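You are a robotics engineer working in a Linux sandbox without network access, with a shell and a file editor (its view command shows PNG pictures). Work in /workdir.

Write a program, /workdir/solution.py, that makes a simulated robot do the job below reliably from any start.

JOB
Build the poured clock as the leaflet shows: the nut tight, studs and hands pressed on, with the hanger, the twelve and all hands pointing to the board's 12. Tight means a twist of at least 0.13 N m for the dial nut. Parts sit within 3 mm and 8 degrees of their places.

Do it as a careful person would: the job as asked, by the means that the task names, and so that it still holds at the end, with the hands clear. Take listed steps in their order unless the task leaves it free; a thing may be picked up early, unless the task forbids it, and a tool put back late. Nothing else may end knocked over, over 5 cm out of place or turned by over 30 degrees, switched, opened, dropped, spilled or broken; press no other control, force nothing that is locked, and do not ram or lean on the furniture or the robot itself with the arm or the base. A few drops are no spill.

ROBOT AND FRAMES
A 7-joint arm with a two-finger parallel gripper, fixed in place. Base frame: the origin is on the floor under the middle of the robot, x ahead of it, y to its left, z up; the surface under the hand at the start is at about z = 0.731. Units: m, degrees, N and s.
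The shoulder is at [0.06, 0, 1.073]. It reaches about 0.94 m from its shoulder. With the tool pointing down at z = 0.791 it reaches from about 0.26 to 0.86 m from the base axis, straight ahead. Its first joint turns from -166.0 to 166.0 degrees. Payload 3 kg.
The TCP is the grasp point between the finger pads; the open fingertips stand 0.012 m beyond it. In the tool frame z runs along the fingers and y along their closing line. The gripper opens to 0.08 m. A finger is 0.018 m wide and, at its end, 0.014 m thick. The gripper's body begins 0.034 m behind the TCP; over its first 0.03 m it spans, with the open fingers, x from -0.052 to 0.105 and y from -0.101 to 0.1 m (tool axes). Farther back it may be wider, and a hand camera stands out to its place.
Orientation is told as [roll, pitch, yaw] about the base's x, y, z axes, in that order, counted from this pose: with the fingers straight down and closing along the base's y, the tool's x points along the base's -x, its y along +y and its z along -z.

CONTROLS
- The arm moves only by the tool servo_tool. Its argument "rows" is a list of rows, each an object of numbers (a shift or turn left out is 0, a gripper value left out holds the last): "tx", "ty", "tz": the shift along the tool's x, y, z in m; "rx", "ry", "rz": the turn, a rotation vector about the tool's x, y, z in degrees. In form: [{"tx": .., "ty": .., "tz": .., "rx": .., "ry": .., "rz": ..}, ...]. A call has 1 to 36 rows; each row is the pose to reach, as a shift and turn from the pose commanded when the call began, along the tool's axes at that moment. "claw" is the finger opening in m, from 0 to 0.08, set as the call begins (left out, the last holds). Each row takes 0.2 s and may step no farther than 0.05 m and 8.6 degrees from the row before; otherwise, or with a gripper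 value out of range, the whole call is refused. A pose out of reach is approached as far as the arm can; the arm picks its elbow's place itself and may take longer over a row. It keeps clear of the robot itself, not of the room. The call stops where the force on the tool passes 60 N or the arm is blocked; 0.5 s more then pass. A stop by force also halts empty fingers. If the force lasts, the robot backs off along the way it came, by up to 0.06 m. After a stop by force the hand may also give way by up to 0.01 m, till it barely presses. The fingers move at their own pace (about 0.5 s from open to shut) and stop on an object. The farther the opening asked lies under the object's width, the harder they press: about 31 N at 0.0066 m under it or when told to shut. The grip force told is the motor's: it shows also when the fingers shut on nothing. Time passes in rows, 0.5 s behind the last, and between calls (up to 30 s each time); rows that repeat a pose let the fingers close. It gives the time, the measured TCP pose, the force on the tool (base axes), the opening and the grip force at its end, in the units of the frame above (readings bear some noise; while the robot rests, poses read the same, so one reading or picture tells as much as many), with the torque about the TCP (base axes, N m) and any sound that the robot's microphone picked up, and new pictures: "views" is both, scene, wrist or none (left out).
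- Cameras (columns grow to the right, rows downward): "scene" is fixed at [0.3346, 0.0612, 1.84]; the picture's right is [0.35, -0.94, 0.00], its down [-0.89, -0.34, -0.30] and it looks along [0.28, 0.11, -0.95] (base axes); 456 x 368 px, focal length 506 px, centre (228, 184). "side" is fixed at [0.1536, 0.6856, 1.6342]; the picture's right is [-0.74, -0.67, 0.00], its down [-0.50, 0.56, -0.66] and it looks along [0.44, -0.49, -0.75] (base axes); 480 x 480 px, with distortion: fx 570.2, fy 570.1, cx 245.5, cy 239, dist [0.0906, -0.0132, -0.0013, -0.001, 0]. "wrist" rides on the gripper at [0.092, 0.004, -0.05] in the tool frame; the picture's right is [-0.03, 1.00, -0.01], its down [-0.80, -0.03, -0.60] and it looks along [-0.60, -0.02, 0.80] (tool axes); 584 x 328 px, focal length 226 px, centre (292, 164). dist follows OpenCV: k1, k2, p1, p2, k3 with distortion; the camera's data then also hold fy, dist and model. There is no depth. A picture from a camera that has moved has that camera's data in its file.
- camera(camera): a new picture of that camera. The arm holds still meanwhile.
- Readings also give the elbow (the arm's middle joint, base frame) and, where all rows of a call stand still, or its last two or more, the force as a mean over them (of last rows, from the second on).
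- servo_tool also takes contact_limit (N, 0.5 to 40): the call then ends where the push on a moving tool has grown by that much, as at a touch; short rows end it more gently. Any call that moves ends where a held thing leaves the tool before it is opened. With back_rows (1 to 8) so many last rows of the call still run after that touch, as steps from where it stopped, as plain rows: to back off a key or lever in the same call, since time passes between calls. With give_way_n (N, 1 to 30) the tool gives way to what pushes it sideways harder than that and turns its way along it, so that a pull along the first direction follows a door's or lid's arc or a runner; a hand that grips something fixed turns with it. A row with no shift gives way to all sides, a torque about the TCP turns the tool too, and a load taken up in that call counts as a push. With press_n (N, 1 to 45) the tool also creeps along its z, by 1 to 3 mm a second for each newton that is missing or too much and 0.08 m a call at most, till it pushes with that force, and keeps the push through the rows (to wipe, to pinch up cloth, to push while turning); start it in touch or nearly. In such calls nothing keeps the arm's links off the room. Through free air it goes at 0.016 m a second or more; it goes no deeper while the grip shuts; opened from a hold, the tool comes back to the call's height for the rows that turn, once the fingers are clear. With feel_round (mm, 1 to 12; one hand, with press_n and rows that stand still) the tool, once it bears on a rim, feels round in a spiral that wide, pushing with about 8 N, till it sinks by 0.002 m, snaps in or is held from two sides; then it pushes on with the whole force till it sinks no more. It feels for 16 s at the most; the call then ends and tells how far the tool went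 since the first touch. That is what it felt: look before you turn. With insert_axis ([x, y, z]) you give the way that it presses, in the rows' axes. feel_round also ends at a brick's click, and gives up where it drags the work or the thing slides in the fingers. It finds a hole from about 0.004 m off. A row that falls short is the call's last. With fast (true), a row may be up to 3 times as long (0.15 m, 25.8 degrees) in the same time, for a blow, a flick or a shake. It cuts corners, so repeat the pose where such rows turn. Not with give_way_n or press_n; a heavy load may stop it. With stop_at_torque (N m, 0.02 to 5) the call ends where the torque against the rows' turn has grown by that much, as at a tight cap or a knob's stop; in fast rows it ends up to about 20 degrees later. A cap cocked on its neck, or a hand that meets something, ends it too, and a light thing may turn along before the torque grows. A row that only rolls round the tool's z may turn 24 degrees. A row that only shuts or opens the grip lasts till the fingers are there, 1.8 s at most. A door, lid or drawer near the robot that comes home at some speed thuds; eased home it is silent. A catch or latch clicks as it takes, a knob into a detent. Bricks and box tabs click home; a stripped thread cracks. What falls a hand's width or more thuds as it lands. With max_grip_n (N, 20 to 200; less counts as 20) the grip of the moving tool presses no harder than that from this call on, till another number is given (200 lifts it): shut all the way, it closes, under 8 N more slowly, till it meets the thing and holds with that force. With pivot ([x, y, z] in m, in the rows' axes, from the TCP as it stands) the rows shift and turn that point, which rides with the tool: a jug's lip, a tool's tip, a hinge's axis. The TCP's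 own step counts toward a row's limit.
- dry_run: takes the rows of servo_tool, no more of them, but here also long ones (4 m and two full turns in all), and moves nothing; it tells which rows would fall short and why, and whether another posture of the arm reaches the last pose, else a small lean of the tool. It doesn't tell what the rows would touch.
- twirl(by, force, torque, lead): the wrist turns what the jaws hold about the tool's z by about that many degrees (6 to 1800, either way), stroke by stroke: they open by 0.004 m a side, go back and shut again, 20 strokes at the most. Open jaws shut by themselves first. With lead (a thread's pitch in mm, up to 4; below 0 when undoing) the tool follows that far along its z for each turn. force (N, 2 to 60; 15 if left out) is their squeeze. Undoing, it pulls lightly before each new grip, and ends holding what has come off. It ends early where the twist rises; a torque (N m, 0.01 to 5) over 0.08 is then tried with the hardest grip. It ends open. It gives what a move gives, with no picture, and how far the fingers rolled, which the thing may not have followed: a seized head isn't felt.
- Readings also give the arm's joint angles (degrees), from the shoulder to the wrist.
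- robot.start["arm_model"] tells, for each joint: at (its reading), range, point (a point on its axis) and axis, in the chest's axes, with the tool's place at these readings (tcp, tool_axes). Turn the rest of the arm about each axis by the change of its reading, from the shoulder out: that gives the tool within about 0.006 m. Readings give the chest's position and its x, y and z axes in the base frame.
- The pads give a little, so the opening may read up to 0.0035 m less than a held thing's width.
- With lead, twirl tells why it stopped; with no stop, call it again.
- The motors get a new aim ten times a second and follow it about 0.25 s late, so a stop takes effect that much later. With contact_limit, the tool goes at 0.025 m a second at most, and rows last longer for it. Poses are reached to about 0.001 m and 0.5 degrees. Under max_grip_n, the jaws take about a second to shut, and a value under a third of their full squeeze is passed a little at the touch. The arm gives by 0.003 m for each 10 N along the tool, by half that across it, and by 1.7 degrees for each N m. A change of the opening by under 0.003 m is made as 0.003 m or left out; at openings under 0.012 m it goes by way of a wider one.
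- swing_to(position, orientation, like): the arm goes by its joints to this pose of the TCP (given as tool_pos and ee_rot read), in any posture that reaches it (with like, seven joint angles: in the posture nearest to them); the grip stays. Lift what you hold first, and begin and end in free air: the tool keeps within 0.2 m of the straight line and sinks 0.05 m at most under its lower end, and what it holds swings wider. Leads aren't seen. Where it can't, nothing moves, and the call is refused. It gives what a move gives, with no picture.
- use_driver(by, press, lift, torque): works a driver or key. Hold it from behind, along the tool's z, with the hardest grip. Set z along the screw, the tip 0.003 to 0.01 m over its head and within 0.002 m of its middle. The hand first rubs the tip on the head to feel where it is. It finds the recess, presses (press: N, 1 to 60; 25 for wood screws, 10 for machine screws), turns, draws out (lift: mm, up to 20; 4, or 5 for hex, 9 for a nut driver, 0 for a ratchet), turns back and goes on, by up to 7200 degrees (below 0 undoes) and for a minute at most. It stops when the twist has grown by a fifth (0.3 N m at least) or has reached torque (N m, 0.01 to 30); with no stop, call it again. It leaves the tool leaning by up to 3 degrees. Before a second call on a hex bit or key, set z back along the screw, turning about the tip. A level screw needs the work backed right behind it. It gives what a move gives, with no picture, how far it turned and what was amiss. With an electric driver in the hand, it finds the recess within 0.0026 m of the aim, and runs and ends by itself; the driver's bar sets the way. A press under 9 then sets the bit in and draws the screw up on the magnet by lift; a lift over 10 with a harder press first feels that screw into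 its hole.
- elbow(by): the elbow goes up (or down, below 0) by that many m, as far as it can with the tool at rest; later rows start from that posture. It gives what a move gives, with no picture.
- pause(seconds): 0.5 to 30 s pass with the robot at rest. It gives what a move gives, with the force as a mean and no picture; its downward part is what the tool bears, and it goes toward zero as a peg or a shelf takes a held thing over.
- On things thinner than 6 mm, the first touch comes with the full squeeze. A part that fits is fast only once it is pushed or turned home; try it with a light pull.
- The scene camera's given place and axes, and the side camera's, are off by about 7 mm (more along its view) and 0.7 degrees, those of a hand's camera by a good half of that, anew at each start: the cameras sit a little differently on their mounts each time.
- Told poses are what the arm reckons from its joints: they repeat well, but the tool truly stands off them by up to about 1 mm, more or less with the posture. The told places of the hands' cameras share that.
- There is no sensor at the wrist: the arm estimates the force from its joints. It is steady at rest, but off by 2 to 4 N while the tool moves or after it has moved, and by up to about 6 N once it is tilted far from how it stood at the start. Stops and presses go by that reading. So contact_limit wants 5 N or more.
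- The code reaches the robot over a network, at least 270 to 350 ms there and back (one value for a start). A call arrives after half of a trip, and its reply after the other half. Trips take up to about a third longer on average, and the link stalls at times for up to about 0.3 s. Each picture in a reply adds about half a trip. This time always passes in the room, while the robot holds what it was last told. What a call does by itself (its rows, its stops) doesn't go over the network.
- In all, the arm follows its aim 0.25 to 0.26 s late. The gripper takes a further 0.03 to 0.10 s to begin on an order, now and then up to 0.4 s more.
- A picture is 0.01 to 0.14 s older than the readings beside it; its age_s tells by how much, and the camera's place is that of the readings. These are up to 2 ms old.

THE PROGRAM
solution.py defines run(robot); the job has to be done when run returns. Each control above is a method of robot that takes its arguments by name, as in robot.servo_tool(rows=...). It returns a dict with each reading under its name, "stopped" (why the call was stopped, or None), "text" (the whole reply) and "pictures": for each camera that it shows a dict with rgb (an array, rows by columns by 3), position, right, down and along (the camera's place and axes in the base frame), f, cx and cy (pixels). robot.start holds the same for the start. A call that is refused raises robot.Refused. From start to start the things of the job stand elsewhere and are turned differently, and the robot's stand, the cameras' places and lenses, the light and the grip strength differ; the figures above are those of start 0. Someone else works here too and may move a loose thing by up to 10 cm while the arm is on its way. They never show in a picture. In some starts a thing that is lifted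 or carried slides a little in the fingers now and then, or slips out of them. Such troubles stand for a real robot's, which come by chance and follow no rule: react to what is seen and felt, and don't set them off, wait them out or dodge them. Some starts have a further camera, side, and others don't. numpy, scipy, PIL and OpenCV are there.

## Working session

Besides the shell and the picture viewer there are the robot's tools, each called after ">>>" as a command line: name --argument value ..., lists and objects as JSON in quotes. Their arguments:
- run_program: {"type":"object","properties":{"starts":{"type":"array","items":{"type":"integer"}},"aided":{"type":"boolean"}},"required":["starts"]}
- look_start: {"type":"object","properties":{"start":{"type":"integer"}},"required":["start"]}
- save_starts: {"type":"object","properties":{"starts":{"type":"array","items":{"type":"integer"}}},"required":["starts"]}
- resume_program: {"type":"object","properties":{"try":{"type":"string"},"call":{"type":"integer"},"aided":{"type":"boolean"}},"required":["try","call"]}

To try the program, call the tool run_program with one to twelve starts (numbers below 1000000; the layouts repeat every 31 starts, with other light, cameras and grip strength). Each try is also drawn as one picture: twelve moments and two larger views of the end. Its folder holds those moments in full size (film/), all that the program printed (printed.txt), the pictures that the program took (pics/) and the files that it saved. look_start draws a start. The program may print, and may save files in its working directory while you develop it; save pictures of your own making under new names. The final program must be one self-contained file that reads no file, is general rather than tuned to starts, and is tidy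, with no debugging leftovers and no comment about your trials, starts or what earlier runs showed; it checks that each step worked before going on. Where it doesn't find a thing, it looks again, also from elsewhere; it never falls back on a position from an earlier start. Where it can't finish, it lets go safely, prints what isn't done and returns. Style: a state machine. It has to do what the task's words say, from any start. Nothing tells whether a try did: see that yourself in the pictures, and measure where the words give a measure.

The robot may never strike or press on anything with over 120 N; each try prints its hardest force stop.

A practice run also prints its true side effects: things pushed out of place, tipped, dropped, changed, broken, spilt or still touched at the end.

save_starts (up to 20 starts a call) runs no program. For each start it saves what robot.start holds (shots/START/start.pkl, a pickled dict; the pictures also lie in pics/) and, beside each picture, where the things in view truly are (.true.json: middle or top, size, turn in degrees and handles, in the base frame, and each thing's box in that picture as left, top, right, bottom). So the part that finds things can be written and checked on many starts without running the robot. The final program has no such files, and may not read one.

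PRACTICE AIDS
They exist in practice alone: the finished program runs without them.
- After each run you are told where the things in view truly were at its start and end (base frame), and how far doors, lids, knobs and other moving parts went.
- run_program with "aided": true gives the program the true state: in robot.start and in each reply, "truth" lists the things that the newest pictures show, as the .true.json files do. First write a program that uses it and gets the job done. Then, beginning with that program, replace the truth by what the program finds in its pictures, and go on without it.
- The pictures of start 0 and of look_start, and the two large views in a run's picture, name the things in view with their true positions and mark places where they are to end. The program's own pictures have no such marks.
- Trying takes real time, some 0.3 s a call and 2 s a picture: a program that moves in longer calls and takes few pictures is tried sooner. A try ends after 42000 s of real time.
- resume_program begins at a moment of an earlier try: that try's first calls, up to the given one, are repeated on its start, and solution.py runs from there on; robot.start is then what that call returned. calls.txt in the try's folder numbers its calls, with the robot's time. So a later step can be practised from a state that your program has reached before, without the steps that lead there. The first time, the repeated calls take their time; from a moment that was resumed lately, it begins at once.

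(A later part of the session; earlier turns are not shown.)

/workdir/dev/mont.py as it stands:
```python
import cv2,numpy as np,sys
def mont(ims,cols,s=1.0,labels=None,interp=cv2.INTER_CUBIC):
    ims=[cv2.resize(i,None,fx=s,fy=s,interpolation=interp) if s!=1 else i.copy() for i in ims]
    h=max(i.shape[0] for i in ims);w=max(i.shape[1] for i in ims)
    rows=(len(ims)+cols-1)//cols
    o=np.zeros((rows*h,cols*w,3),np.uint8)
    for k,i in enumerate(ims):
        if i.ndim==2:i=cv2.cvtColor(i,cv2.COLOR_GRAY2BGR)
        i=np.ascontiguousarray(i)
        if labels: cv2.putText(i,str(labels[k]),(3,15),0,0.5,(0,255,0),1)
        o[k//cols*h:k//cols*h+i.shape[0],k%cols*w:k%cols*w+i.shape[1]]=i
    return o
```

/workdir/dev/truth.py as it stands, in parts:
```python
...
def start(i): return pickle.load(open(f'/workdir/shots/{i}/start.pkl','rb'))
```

```bash
cd /workdir; cat > dev/base0.py <<'E'
import numpy as np, pickle, cv2
from scipy.spatial.transform import Rotation as Rot
R0=np.diag([-1.,1,-1])
def rz(a): return Rot.from_euler('z',a,degrees=True).as_matrix()
def ry(a): return Rot.from_euler('y',a,degrees=True).as_matrix()
def rx(a): return Rot.from_euler('x',a,degrees=True).as_matrix()
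def toolR(yaw,lean=0,side=0): return rz(yaw)@ry(-lean)@rx(side)@R0
class Arm:
    def __init__(s,robot):
        s.r=robot; s.take(robot.start); s.sync(); s.log=[]
    def take(s,o):
        s.o=o; s.p=np.array(o['tool_pos']); s.R=Rot.from_euler('xyz',o['ee_rot'],degrees=True).as_matrix()@R0
        return o
    def sync(s): s.cp=s.p.copy(); s.cR=s.R.copy()
    def rows(s,p,R,step=0.04,turn=8,hold=0):
        d=s.cR.T@(np.array(p)-s.cp); w=Rot.from_matrix(s.cR.T@R).as_rotvec(degrees=True)
        n=max(1,int(np.ceil(max(np.linalg.norm(d)/step,np.linalg.norm(w)/turn))))
        rows=[dict(zip(('tx','ty','tz','rx','ry','rz'),map(float,np.r_[d,w]*(k+1)/n))) for k in range(n)]
        return rows+[rows[-1]]*hold
    def go(s,p,R=None,step=0.04,turn=8,hold=0,**kw):
        R=s.cR if R is None else R
        p=np.array(p,float)
        o=s.take(s.r.servo_tool(rows=s.rows(p,R,step,turn,hold),**kw))
        s.cp=p;s.cR=R
        print('go',np.round(p,4),'err',np.round((s.p-p)*1000,1),np.round(Rot.from_matrix(s.R@R.T).as_rotvec(degrees=True),2),'F',o['force'],'open',o['opening'],o['grip_force'],o['stopped'],o.get('sound',''))
        if o['stopped']: s.sync()
        if o.get('pictures'): s.log.append(o)
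        return o
    def swing(s,p,R,**kw):
        e=Rot.from_matrix(R@R0).as_euler('xyz',degrees=True)
        o=s.take(s.r.swing_to(position=list(map(float,p)),orientation=list(map(float,e)),**kw))
        s.cp=np.array(p,float);s.cR=R
        print('swing',np.round(p,4),'err',np.round((s.p-p)*1000,1),o['joint angles'],o['stopped'])
        return o
    def cam(s,c='wrist'):
        o=s.r.camera(camera=c); s.log.append({**s.o,**o}); return o
    def save(s): pickle.dump(s.log,open('log.pkl','wb'))
E
cat dev/base0.py > solution.py; cat >> solution.py <<'E'
def run(robot):
    a=Arm(robot)
    # start 5
    o=np.array([0.731,-0.064,0.7245]); yaw=-79+90; B=rz(-79); s=0.997
    P=lambda u,v,z:o+B@np.array([u,v,z])*s/1000
    try:
        r=a.go(P(0,-50,300),toolR(yaw),views='wrist'); print(r['text']); print(r.keys())
        r=a.cam(); print(r['text'],r.keys())
        a.go(P(0,120,260),toolR(yaw,10),views='wrist')
        a.go(P(-70,150,200),toolR(yaw,10),views='wrist')
        a.go(P(70,150,200),toolR(yaw,10),views='wrist')
        a.go(P(0,20,140),toolR(yaw),views='wrist')
        for u,v in [(-160,80),(-160,-20),(-220,-20),(-160,-95),(-280,-100),(-280,20),(-350,-50),(226,-136)]:
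            a.go(P(u,v+30,140),toolR(yaw))
            a.go(P(u,v+30,62),toolR(yaw),views='wrist')
            a.go(P(u,v+30,140),toolR(yaw))
        a.go(P(272,-110,100),toolR(yaw,35),views='both')
        a.cam('side')
        a.go(P(272,-20,160),toolR(yaw,0),views='wrist')
    finally: a.save()
E
```

```text
(no output)
```

>>> run_program --starts '[5]' --aided true

```text
start 5: the program ran to its end; ended at 52 s after 33 calls; force stops 0; side effects: none; picture: runs/003_start5/film.png
truly, at the start (base frame, m): clock hanger middle [0.787, 0.11, 0.76], turned -79.0 degrees; rubber washer middle [0.68, 0.089, 0.758], turned -79.0 degrees; poured clock face middle [0.817, -0.32, 0.799], turned -71.0 degrees; brass washer middle [0.668, 0.148, 0.758], turned 96.0 degrees; dial nut middle [0.607, 0.073, 0.756], turned -68.0 degrees; hour stud middle [0.633, -0.266, 0.756], turned -115.0 degrees; hour stud middle [0.642, -0.312, 0.756], turned -69.0 degrees; hour stud middle [0.651, -0.358, 0.756], turned 145.0 degrees; hour stud middle [0.66, -0.404, 0.756], turned -127.0 degrees; hour hand middle [0.57, 0.185, 0.758], turned 88.0 degrees; minute hand middle [0.714, 0.217, 0.758], turned -79.0 degrees; second hand middle [0.634, 0.273, 0.76], turned -79.0 degrees; clock movement middle [0.731, -0.064, 0.818], turned -79.0 degrees
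truly, at the end (base frame, m): clock hanger middle [0.787, 0.11, 0.76], turned -79.0 degrees; rubber washer middle [0.68, 0.089, 0.758], turned -79.0 degrees; poured clock face middle [0.817, -0.32, 0.799], turned -71.0 degrees; brass washer middle [0.668, 0.148, 0.758], turned 96.0 degrees; dial nut middle [0.607, 0.073, 0.756], turned -68.0 degrees; hour stud middle [0.633, -0.266, 0.756], turned -115.0 degrees; hour stud middle [0.642, -0.312, 0.756], turned -69.0 degrees; hour stud middle [0.651, -0.358, 0.756], turned 145.0 degrees; hour stud middle [0.66, -0.404, 0.756], turned -127.0 degrees; hour hand middle [0.57, 0.185, 0.758], turned 88.0 degrees; minute hand middle [0.714, 0.217, 0.758], turned -79.0 degrees; second hand middle [0.634, 0.273, 0.76], turned -79.0 degrees; clock movement middle [0.731, -0.064, 0.818], turned -79.0 degrees; clock work board middle [0.711, -0.068, 0.768], turned -79.0 degrees; clock leaflet middle [0.982, -0.029, 0.858], turned -79.0 degrees
 0.1  -0.1 ] F [-0.2, -2.8, -1.4] open 0.08 0.1 None 
go [0.7103 0.0945 0.8641] err [-0.3  0.2  0.5] [ 0.02 -0.1  -0.1 ] F [1.2, -1.3, -1.1] open 0.08 0.1 None 
go [0.7103 0.0945 0.7863] err [0.3 0.1 0.7] [ 0.   0.  -0.2] F [0.1, -1.8, -0.3] open 0.08 0.1 None 
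go [0.7103 0.0945 0.8641] err [-0.7  0.4  0.2] [-0.02  0.1  -0.1 ] F [0.3, -1.9, -0.7] open 0.08 0.1 None 
go [0.6989 0.1532 0.8641] err [-0.3 -0.6  0.3] [-0.12  0.08 -0.2 ] F [-0.6, -1.0, 0.3] open 0.08 0.1 None 
go [0.6989 0.1532 0.7863] err [0.2 0.1 0.7] [-0.02  0.1  -0.1 ] F [0.4, -0.1, 0.8] open 0.08 0.0 None 
go [0.6989 0.1532 0.8641] err [-1.  -0.  -0.2] [-0.02  0.1  -0.1 ] F [-1.0, -1.1, -2.5] open 0.08 0.0 None 
go [0.6369 0.0802 0.8641] err [-0.8  0.1  0.3] [ 0.12 -0.08 -0.1 ] F [0.3, -1.7, -0.5] open 0.08 0.1 None 
go [0.6369 0.0802 0.7863] err [-0.1 -0.   0.3] [ 0.   0.  -0.2] F [-0.1, 1.1, -0.6] open 0.08 0.1 None 
go [0.6369 0.0802 0.8641] err [-0.9  0.1  0.3] [-0.02  0.1  -0.1 ] F [0.1, -2.4, 0.5] open 0.08 0.0 None 
go [0.6092 0.1967 0.8641] err [-0.6  0.6  0.3] [-0.22  0.06 -0.2 ] F [0.6, -3.0, -1.7] open 0.08 0.1 None 
go [0.6092 0.1967 0.7863] err [0.1 0.2 0.3] [-0.02  0.1  -0.2 ] F [0.8, -2.2, 1.4] open 0.08 0.0 None 
go [0.6092 0.1967 0.8641] err [-0.5 -0.2  0.2] [-0.02  0.1  -0.1 ] F [0.3, -2.0, -1.2] open 0.08 0.0 None 
go [0.7267 0.2195 0.8641] err [-0.4  0.2  0.2] [-0.06  0.29 -0.1 ] F [0.6, -1.3, -2.3] open 0.08 0.0 None 
go [0.7267 0.2195 0.7863] err [-0.3 -0.3  0.3] [-0.02  0.1  -0.2 ] F [0.2, -1.8, -1.0] open 0.08 0.1 None 
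go [0.7267 0.2195 0.8641] err [-0.2 -0.3  0.4] [-0.02  0.1  -0.2 ] F [-1.0, -0.8, -0.4] open 0.08 0.0 None 
go [0.6448 0.2747 0.8641] err [0.2 0.3 0.7] [-0.08 -0.12 -0.2 ] F [2.1, -1.4, -1.0] open 0.08 0.0 None 
go [0.6448 0.2747 0.7863] err [ 0.3 -0.2  0.1] [-0.02  0.1  -0.2 ] F [0.6, -1.4, 0.1] open 0.08 0.1 None 
go [0.6448 0.2747 0.8641] err [-0.  -0.   0.4] [ 0.   0.  -0.2] F [-2.5, -0.8, -1.0] open 0.08 0.0 None 
go [ 0.6703 -0.3053  0.8641] err [0.2 0.  0. ] [ 0.18  0.14 -0.1 ] F [1.3, -0.3, -0.1] open 0.08 0.1 None 
go [ 0.6703 -0.3053  0.7863] err [0.1 0.2 0.4] [ 0.   0.  -0.1] F [-0.2, -1.4, -1.4] open 0.08 0.1 None 
go [ 0.6703 -0.3053  0.8641] err [-0.3 -0.3  0.4] [-0.02  0.1  -0.1 ] F [-2.4, -0.4, 0.5] open 0.08 0.1 None 
go [ 0.6751 -0.3511  0.8242] err [-0.1 -0.5  0.4] [-0.36  0.13  0.07] F [-0.3, -3.1, 1.9] open 0.08 0.0 None 
go [ 0.7632 -0.334   0.884 ] err [-1.  -0.7 -0. ] [-0.12  0.08 -0.3 ] F [0.3, -1.6, -0.7] open 0.08 0.1 None
```

```bash
cd /workdir; ls runs/003_start5 runs/003_start5/*/; head -40 runs/003_start5/printed.txt; head -5 runs/003_start5/calls.txt; python3 -c "
import sys;sys.path.insert(0,'dev')
from mont import *
import glob
f=sorted(glob.glob('runs/003_start5/pics/*wrist.png'));print(f)
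I=[cv2.imread(x) for x in f]
cv2.imwrite('v/a.png',mont(I[1:5],2,1.7))
cv2.imwrite('v/b.png',mont(I[5:11],2,1.7))
cv2.imwrite('v/c.png',mont(I[11:],2,1.7))
"
```

```text
runs/003_start5:
calls.txt
film
film.png
log.pkl
pics
printed.txt
solution.py

runs/003_start5/film/:
00_0s.png
01_6s.png
02_13s.png
03_18s.png
04_24s.png
05_30s.png
06_30s.png
07_35s.png
08_41s.png
09_46s.png
10_49s.png
11_52s.png

runs/003_start5/pics/:
000_scene.json
000_scene.png
000_side.json
000_side.png
000_wrist.json
000_wrist.png
001_wrist.json
001_wrist.png
002_wrist.json
002_wrist.png
003_wrist.json
003_wrist.png
004_wrist.json
004_wrist.png
006_wrist.json
006_wrist.png
007_wrist.json
007_wrist.png
010_wrist.json
010_wrist.png
013_wrist.json
013_wrist.png
017_wrist.json
017_wrist.png
021_wrist.json
021_wrist.png
025_wrist.json
025_wrist.png
028_wrist.json
028_wrist.png
032_wrist.json
032_wrist.png
036_wrist.json
036_wrist.png
039_scene.json
039_scene.png
039_wrist.json
039_wrist.png
040_side.json
040_side.png
041_wrist.json
041_wrist.png
go [ 0.6821 -0.0735  1.0236] err [ 0.4  0.1 -0.1] [0.16 0.23 0.1 ] F [0.4, -1.0, 1.7] open 0.08 0.1 None 
clock: 2.1
tool_pos: [0.6825, -0.0734, 1.0235]
ee_rot: [0.2, 0.2, 11.1]
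force: [0.4, -1.0, 1.7]
moment: [0.13, 0.0, -0.1]
opening: 0.08
grip_force: 0.1
joint angles: [-1.5, 16.2, -5.7, 104.2, 1.9, 60.0, -19.1]
elbow: [0.226, -0.0129, 1.3539]
joints allow a turn about the tool's z of: [140.0, -190.0]
chest position: [-0.0003, -0.0, 1.073]
chest axes: [[1.0, 0.0, 0.0001], [0.0, 1.0, 0.0], [-0.0001, 0.0, 1.0]]
dict_keys(['stopped', 'text', 'clock', 'tool_pos', 'ee_rot', 'force', 'moment', 'opening', 'grip_force', 'joint angles', 'elbow', "joints allow a turn about the tool's z of", 'chest position', 'chest axes', 'truth', 'pictures'])
taken dict_keys(['stopped', 'text', 'taken', 'truth', 'pictures'])
go [ 0.8484 -0.0412  0.9837] err [-0.4 -0.4  0.5] [ 0.1   0.02 -0.08] F [-1.4, -2.2, -1.1] open 0.08 0.1 None 
go [0.8645 0.033  0.9239] err [-0.1  0.5  0.3] [ 0.02 -0.1  -0.1 ] F [-0.9, -1.8, -2.3] open 0.08 0.1 None 
go [ 0.8911 -0.104   0.9239] err [-0.3 -0.5  0.1] [ 0.21 -0.06 -0.07] F [1.3, -0.6, -0.5] open 0.08 0.0 None 
go [ 0.7506 -0.0602  0.8641] err [-0.3  0.2  0.8] [ 0.   0.  -0.1] F [-1.0, -1.3, -0.1] open 0.08 0.0 None 
go [0.8082 0.1135 0.8641] err [-0.2 -0.3 -0.5] [-0.14  0.18 -0.2 ] F [-1.7, -3.2, 1.8] open 0.08 0.1 None 
go [0.8082 0.1135 0.7863] err [0.4 0.3 0.4] [-0.02  0.1  -0.2 ] F [-2.6, -1.4, -1.6] open 0.08 0.2 None 
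go [0.8082 0.1135 0.8641] err [-0.9  0.2  0.5] [-0.02  0.1  -0.1 ] F [-0.2, -2.8, -1.4] open 0.08 0.1 None 
go [0.7103 0.0945 0.8641] err [-0.3  0.2  0.5] [ 0.02 -0.1  -0.1 ] F [1.2, -1.3, -1.1] open 0.08 0.1 None 
go [0.7103 0.0945 0.7863] err [0.3 0.1 0.7] [ 0.   0.  -0.2] F [0.1, -1.8, -0.3] open 0.08 0.1 None 
go [0.7103 0.0945 0.8641] err [-0.7  0.4  0.2] [-0.02  0.1  -0.1 ] F [0.3, -1.9, -0.7] open 0.08 0.1 None 
go [0.6989 0.1532 0.8641] err [-0.3 -0.6  0.3] [-0.12  0.08 -0.2 ] F [-0.6, -1.0, 0.3] open 0.08 0.1 None 
go [0.6989 0.1532 0.7863] err [0.2 0.1 0.7] [-0.02  0.1  -0.1 ] F [0.4, -0.1, 0.8] open 0.08 0.0 None 
go [0.6989 0.1532 0.8641] err [-1.  -0.  -0.2] [-0.02  0.1  -0.1 ] F [-1.0, -1.1, -2.5] open 0.08 0.0 None 
go [0.6369 0.0802 0.8641] err [-0.8  0.1  0.3] [ 0.12 -0.08 -0.1 ] F [0.3, -1.7, -0.5] open 0.08 0.1 None 
go [0.6369 0.0802 0.7863] err [-0.1 -0.   0.3] [ 0.   0.  -0.2] F [-0.1, 1.1, -0.6] open 0.08 0.1 None 
go [0.6369 0.0802 0.8641] err [-0.9  0.1  0.3] [-0.02  0.1  -0.1 ] F [0.1, -2.4, 0.5] open 0.08 0.0 None 
go [0.6092 0.1967 0.8641] err [-0.6  0.6  0.3] [-0.22  0.06 -0.2 ] F [0.6, -3.0, -1.7] open 0.08 0.1 None 
go [0.6092 0.1967 0.7863] err [0.1 0.2 0.3] [-0.02  0.1  -0.2 ] F [0.8, -2.2, 1.4] open 0.08 0.0 None 
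go [0.6092 0.1967 0.8641] err [-0.5 -0.2  0.2] [-0.02  0.1  -0.1 ] F [0.3, -2.0, -1.2] open 0.08 0.0 None 
go [0.7267 0.2195 0.8641] err [-0.4  0.2  0.2] [-0.06  0.29 -0.1 ] F [0.6, -1.3, -2.3] open 0.08 0.0 None 
go [0.7267 0.2195 0.7863] err [-0.3 -0.3  0.3] [-0.02  0.1  -0.2 ] F [0.2, -1.8, -1.0] open 0.08 0.1 None 
go [0.7267 0.2195 0.8641] err [-0.2 -0.3  0.4] [-0.02  0.1  -0.2 ] F [-1.0, -0.8, -0.4] open 0.08 0.0 None 
go [0.6448 0.2747 0.8641] err [0.2 0.3 0.7] [-0.08 -0.12 -0.2 ] F [2.1, -1.4, -1.0] open 0.08 0.0 None 
go [0.6448 0.2747 0.7863] err [ 0.3 -0.2  0.1] [-0.02  0.1  -0.2 ] F [0.6, -1.4, 0.1] open 0.08 0.1 None 
go [0.6448 0.2747 0.8641] err [-0.  -0.   0.4] [ 0.   0.  -0.2] F [-2.5, -0.8, -1.0] open 0.08 0.0 None 
1 2.1 s servo_tool
2 2.7 s camera
3 4.7 s servo_tool
4 6.3 s servo_tool
5 8.4 s servo_tool
['runs/003_start5/pics/000_wrist.png', 'runs/003_start5/pics/001_wrist.png', 'runs/003_start5/pics/002_wrist.png', 'runs/003_start5/pics/003_wrist.png', 'runs/003_start5/pics/004_wrist.png', 'runs/003_start5/pics/006_wrist.png', 'runs/003_start5/pics/007_wrist.png', 'runs/003_start5/pics/010_wrist.png', 'runs/003_start5/pics/013_wrist.png', 'runs/003_start5/pics/017_wrist.png', 'runs/003_start5/pics/021_wrist.png', 'runs/003_start5/pics/025_wrist.png', 'runs/003_start5/pics/028_wrist.png', 'runs/003_start5/pics/032_wrist.png', 'runs/003_start5/pics/036_wrist.png', 'runs/003_start5/pics/039_wrist.png', 'runs/003_start5/pics/041_wrist.png']
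```

View /workdir/v/a.png

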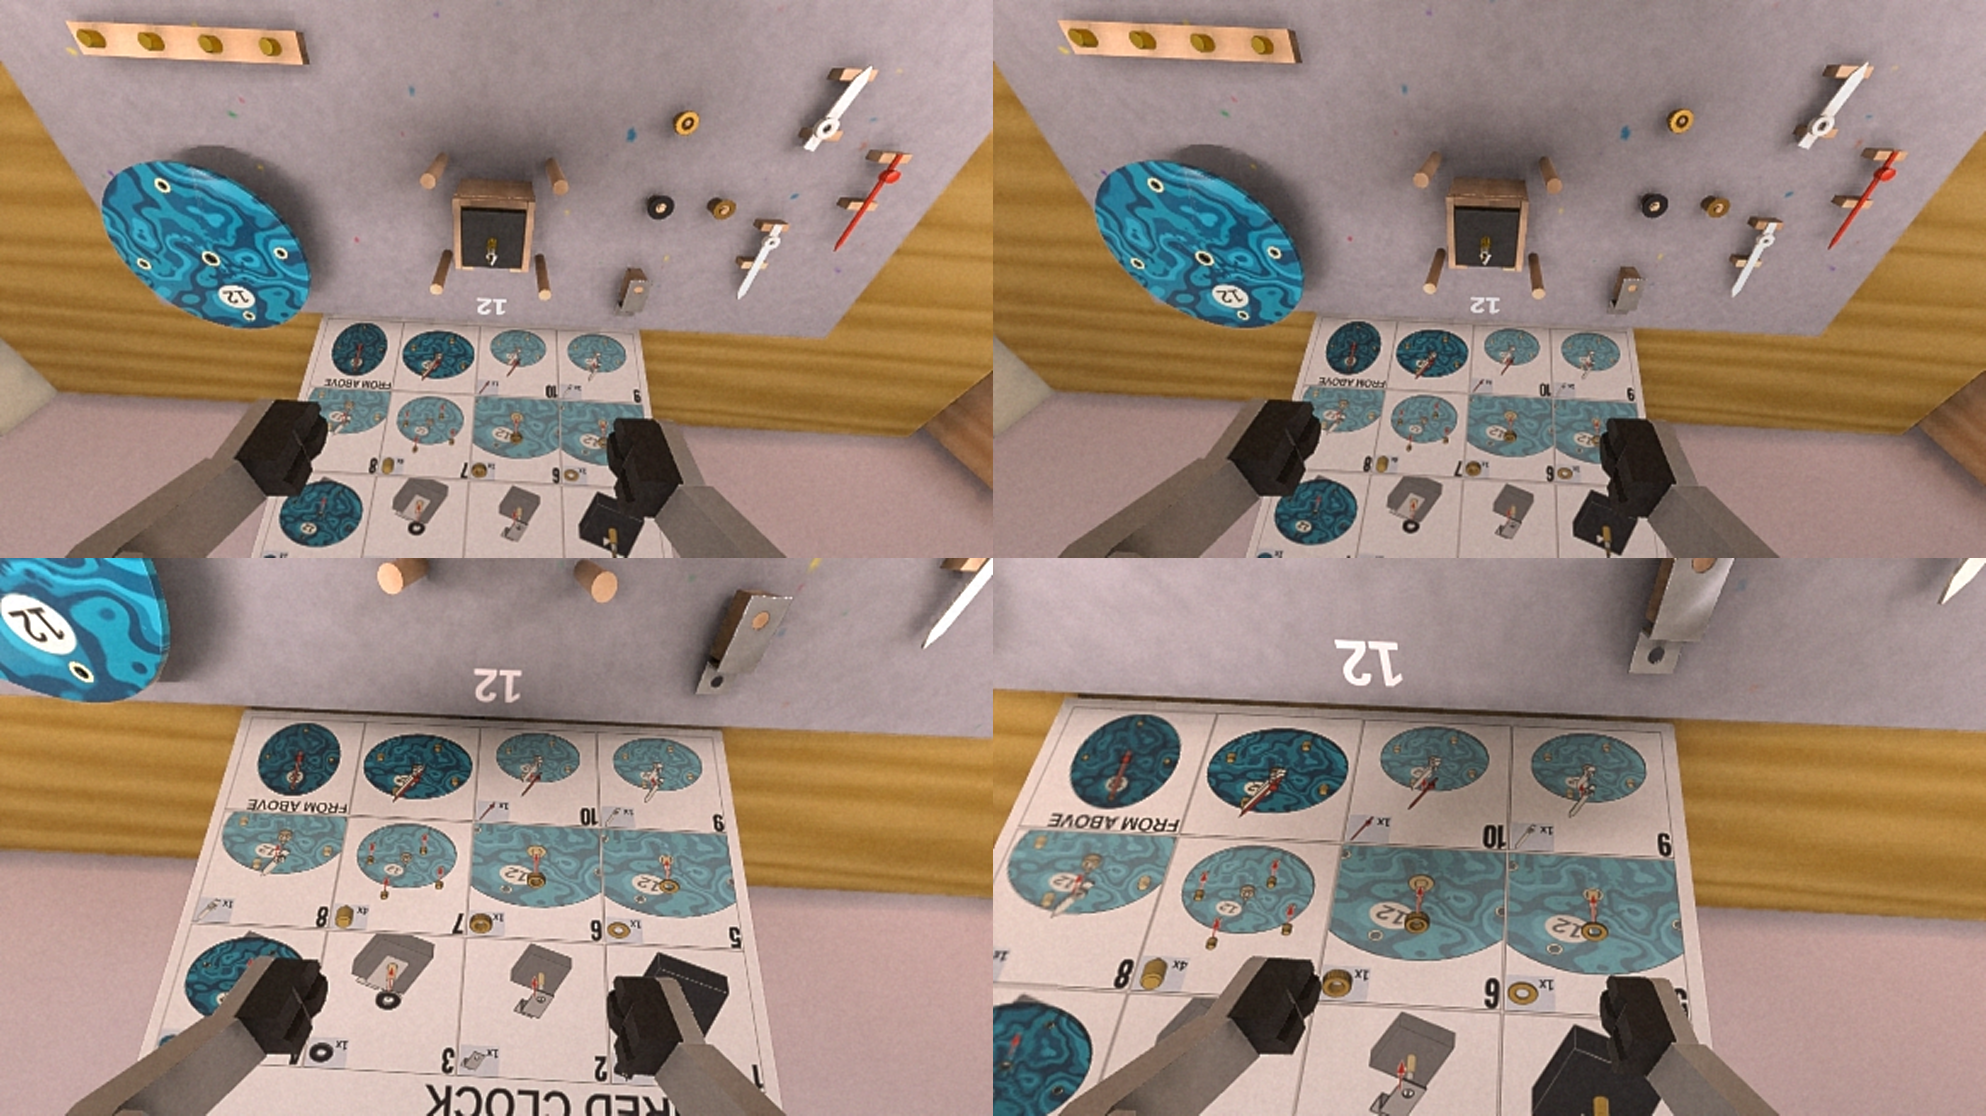

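View /workdir/v/b.png

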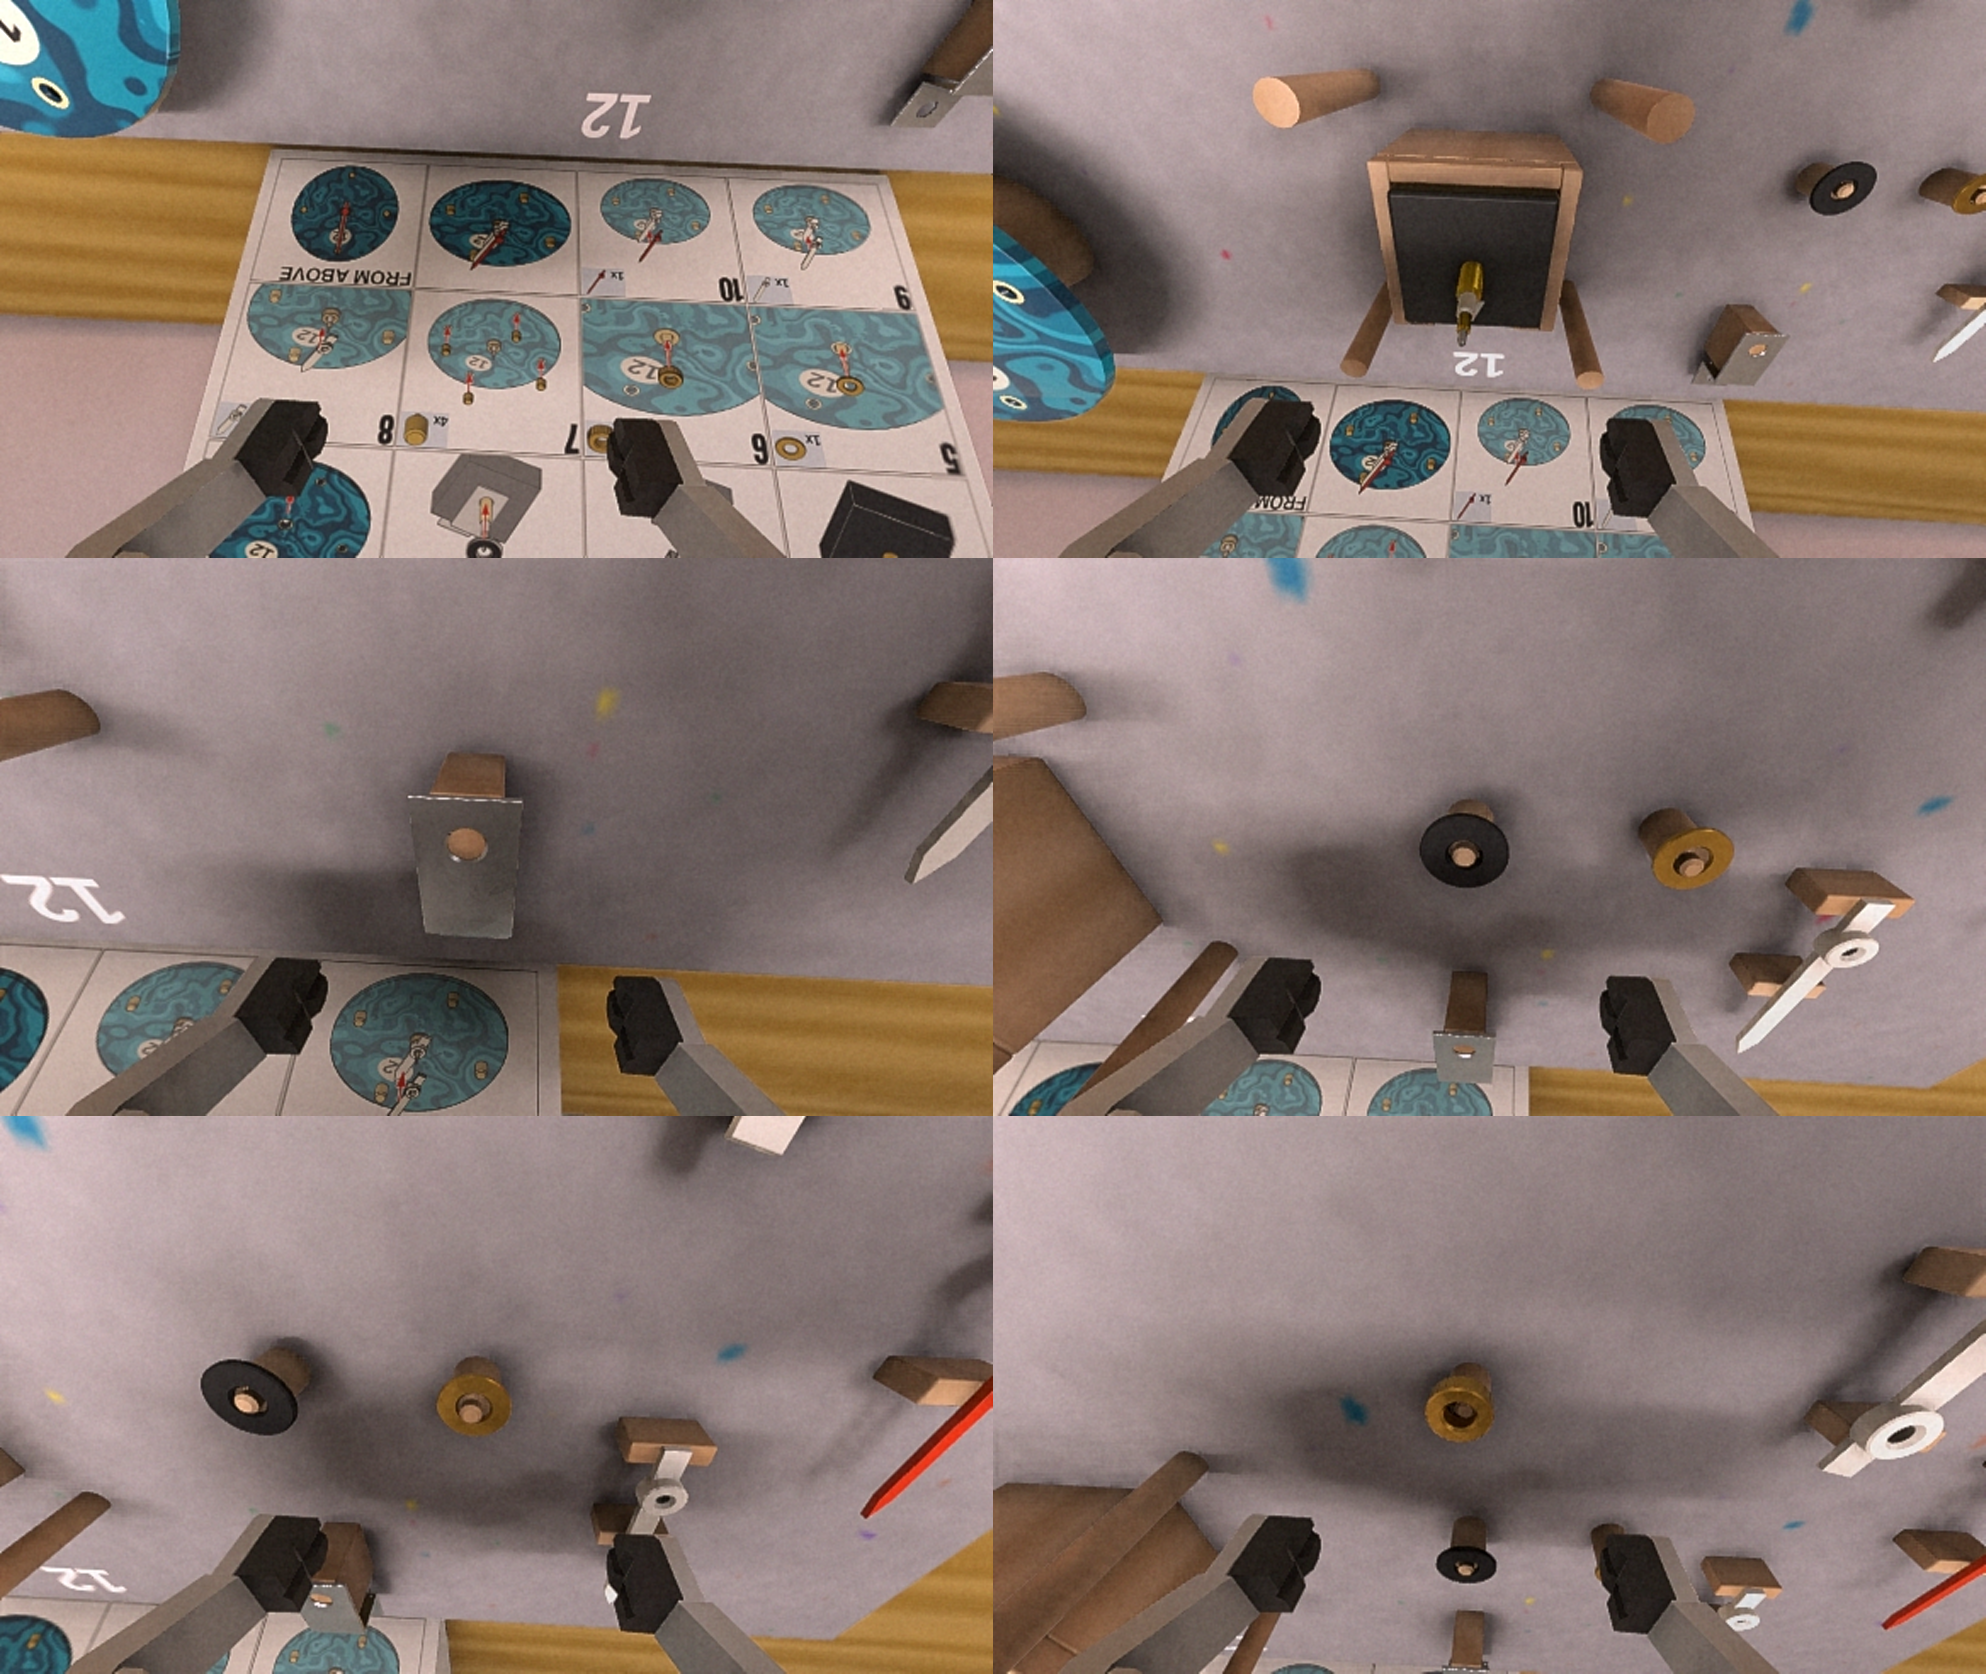

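View /workdir/v/c.png

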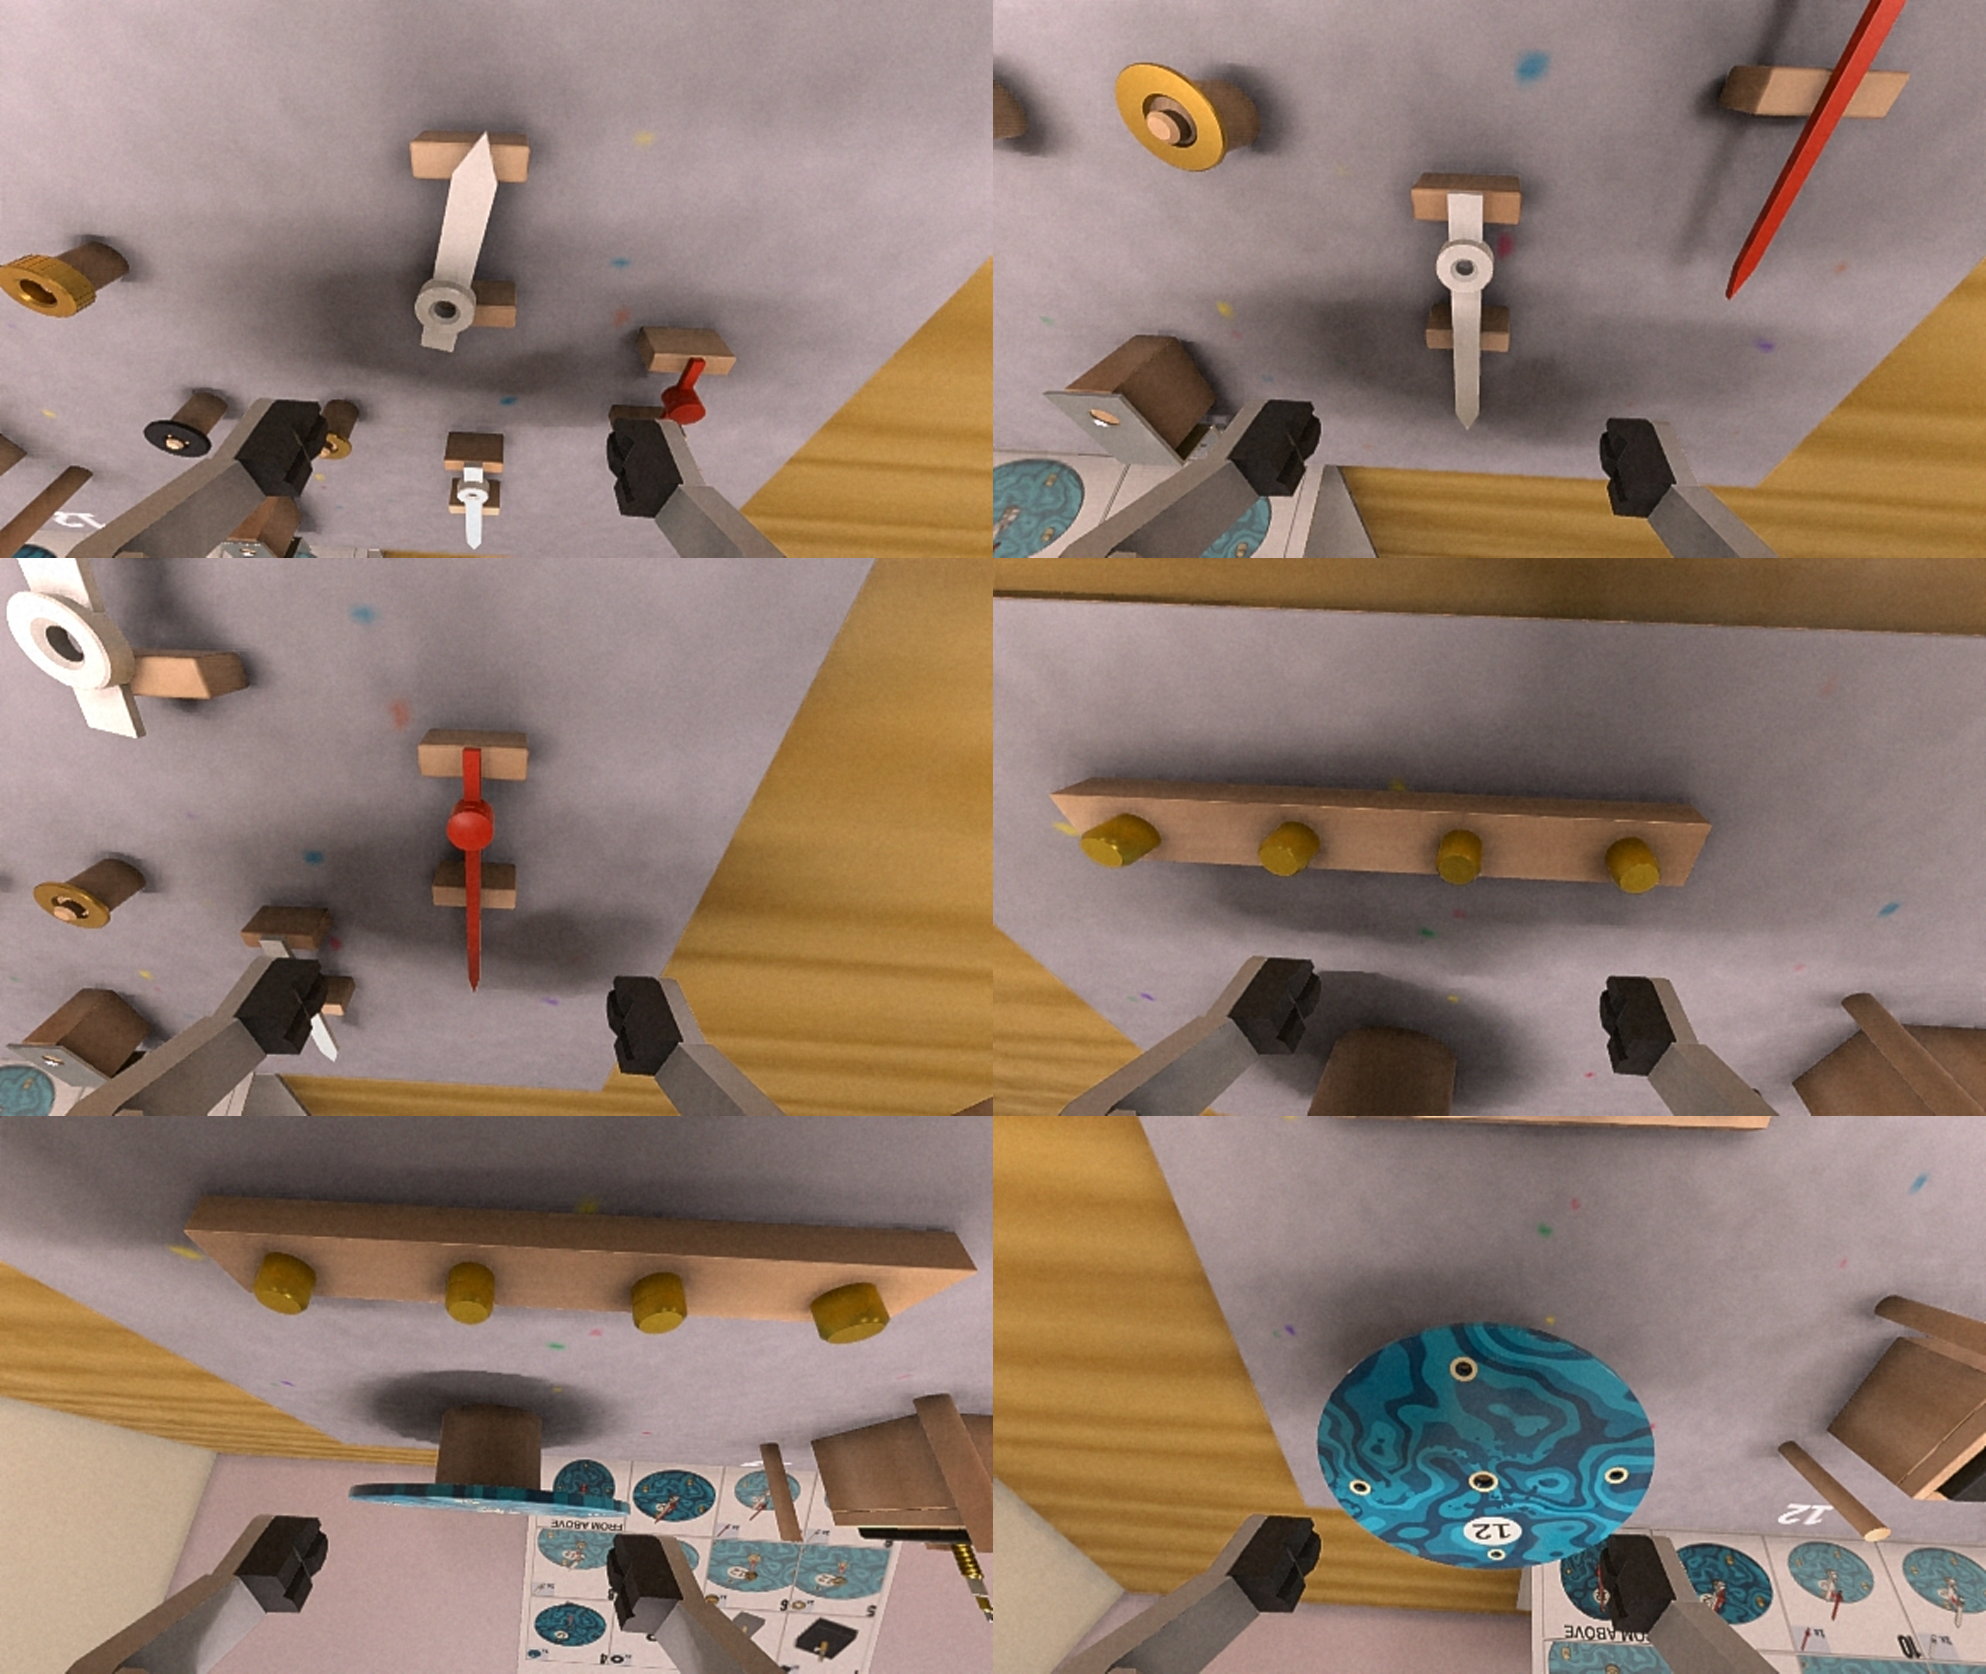

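```bash
cd /workdir; cat dev/base0.py > solution.py; cat >> solution.py <<'E'
def board_from_truth(robot):
    T=robot.start['truth']
    nom={'clock hanger':(-160,89.5),'rubber washer':(-160,-19)}
    A=[];Bm=[]
    r=[t for t in T if t['name']=='rubber washer'][0]
    st=np.array([t['centre'] for t in T if t['name']=='hour stud'])
    rc=np.array(r['centre'])
    w=st.mean(0)-rc; wn=np.array([250+160,-136+19])
    ang=np.degrees(np.arctan2(w[1],w[0])-np.arctan2(wn[1],wn[0])); s=np.linalg.norm(w[:2])*1000/np.linalg.norm(wn)
    o=rc-rz(ang)@np.array([-160,-19,33.4])*s/1000
    return o,ang,s
def run(robot):
    a=Arm(robot)
    o,ang,s=board_from_truth(robot); yaw=ang+90; B=rz(ang); print(o,ang,s)
    pickle.dump((o,ang,s),open('board.pkl','wb'))
    P=lambda u,v,z:o+B@np.array([u,v,z])*s/1000
    def look(target,y,lean,dist,ang=37,**kw):
        R=toolR(yaw+y,lean); d=np.array([-np.sin(np.radians(ang)),0,np.cos(np.radians(ang))])
        a.go(target-R@(np.array([0.092,0,-0.05])+d*dist),R,hold=2,views='wrist',**kw)
    try:
        a.go(P(0,-80,280),toolR(yaw),hold=2,views='wrist')
        for y,lean,dist,an in [(0,0,.14,37),(0,-15,.14,30),(0,-25,.2,37),(45,0,.14,37),(90,0,.14,37),(90,-20,.14,30),(135,0,.16,37),(170,10,.2,30),(90,15,.17,37),(0,20,.17,37),(-45,0,.14,37),(-90,0,.14,37),(-90,-20,.14,30),(0,0,.14,37)]:
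            look(P(0,0,86),y,lean,dist,an)
        a.go(P(0,55,160),toolR(yaw,30))
        a.go(P(0,55,125),toolR(yaw,30),hold=2,views='wrist')
        a.go(P(0,70,125),toolR(yaw,30),hold=2,views='wrist')
        a.go(P(0,55,180),toolR(yaw,0))
        a.go(P(-100,-150,160),toolR(yaw,0))
        for c in (0.08,0.05,0.02,0.0):
            a.go(P(0,-170,70),toolR(yaw,-20),hold=4,views='wrist',claw=c)
        a.go(P(0,-170,160),toolR(yaw,0),claw=0.08)
        a.go(P(-120,60,160),toolR(yaw-70,0))
        a.go(P(-130,85,60),toolR(yaw-70,0),hold=2,views='wrist',claw=0.03)
        a.go(P(-130,60,200),toolR(yaw-70,0))
    finally: a.save()
E
```

```text
(no output)
```

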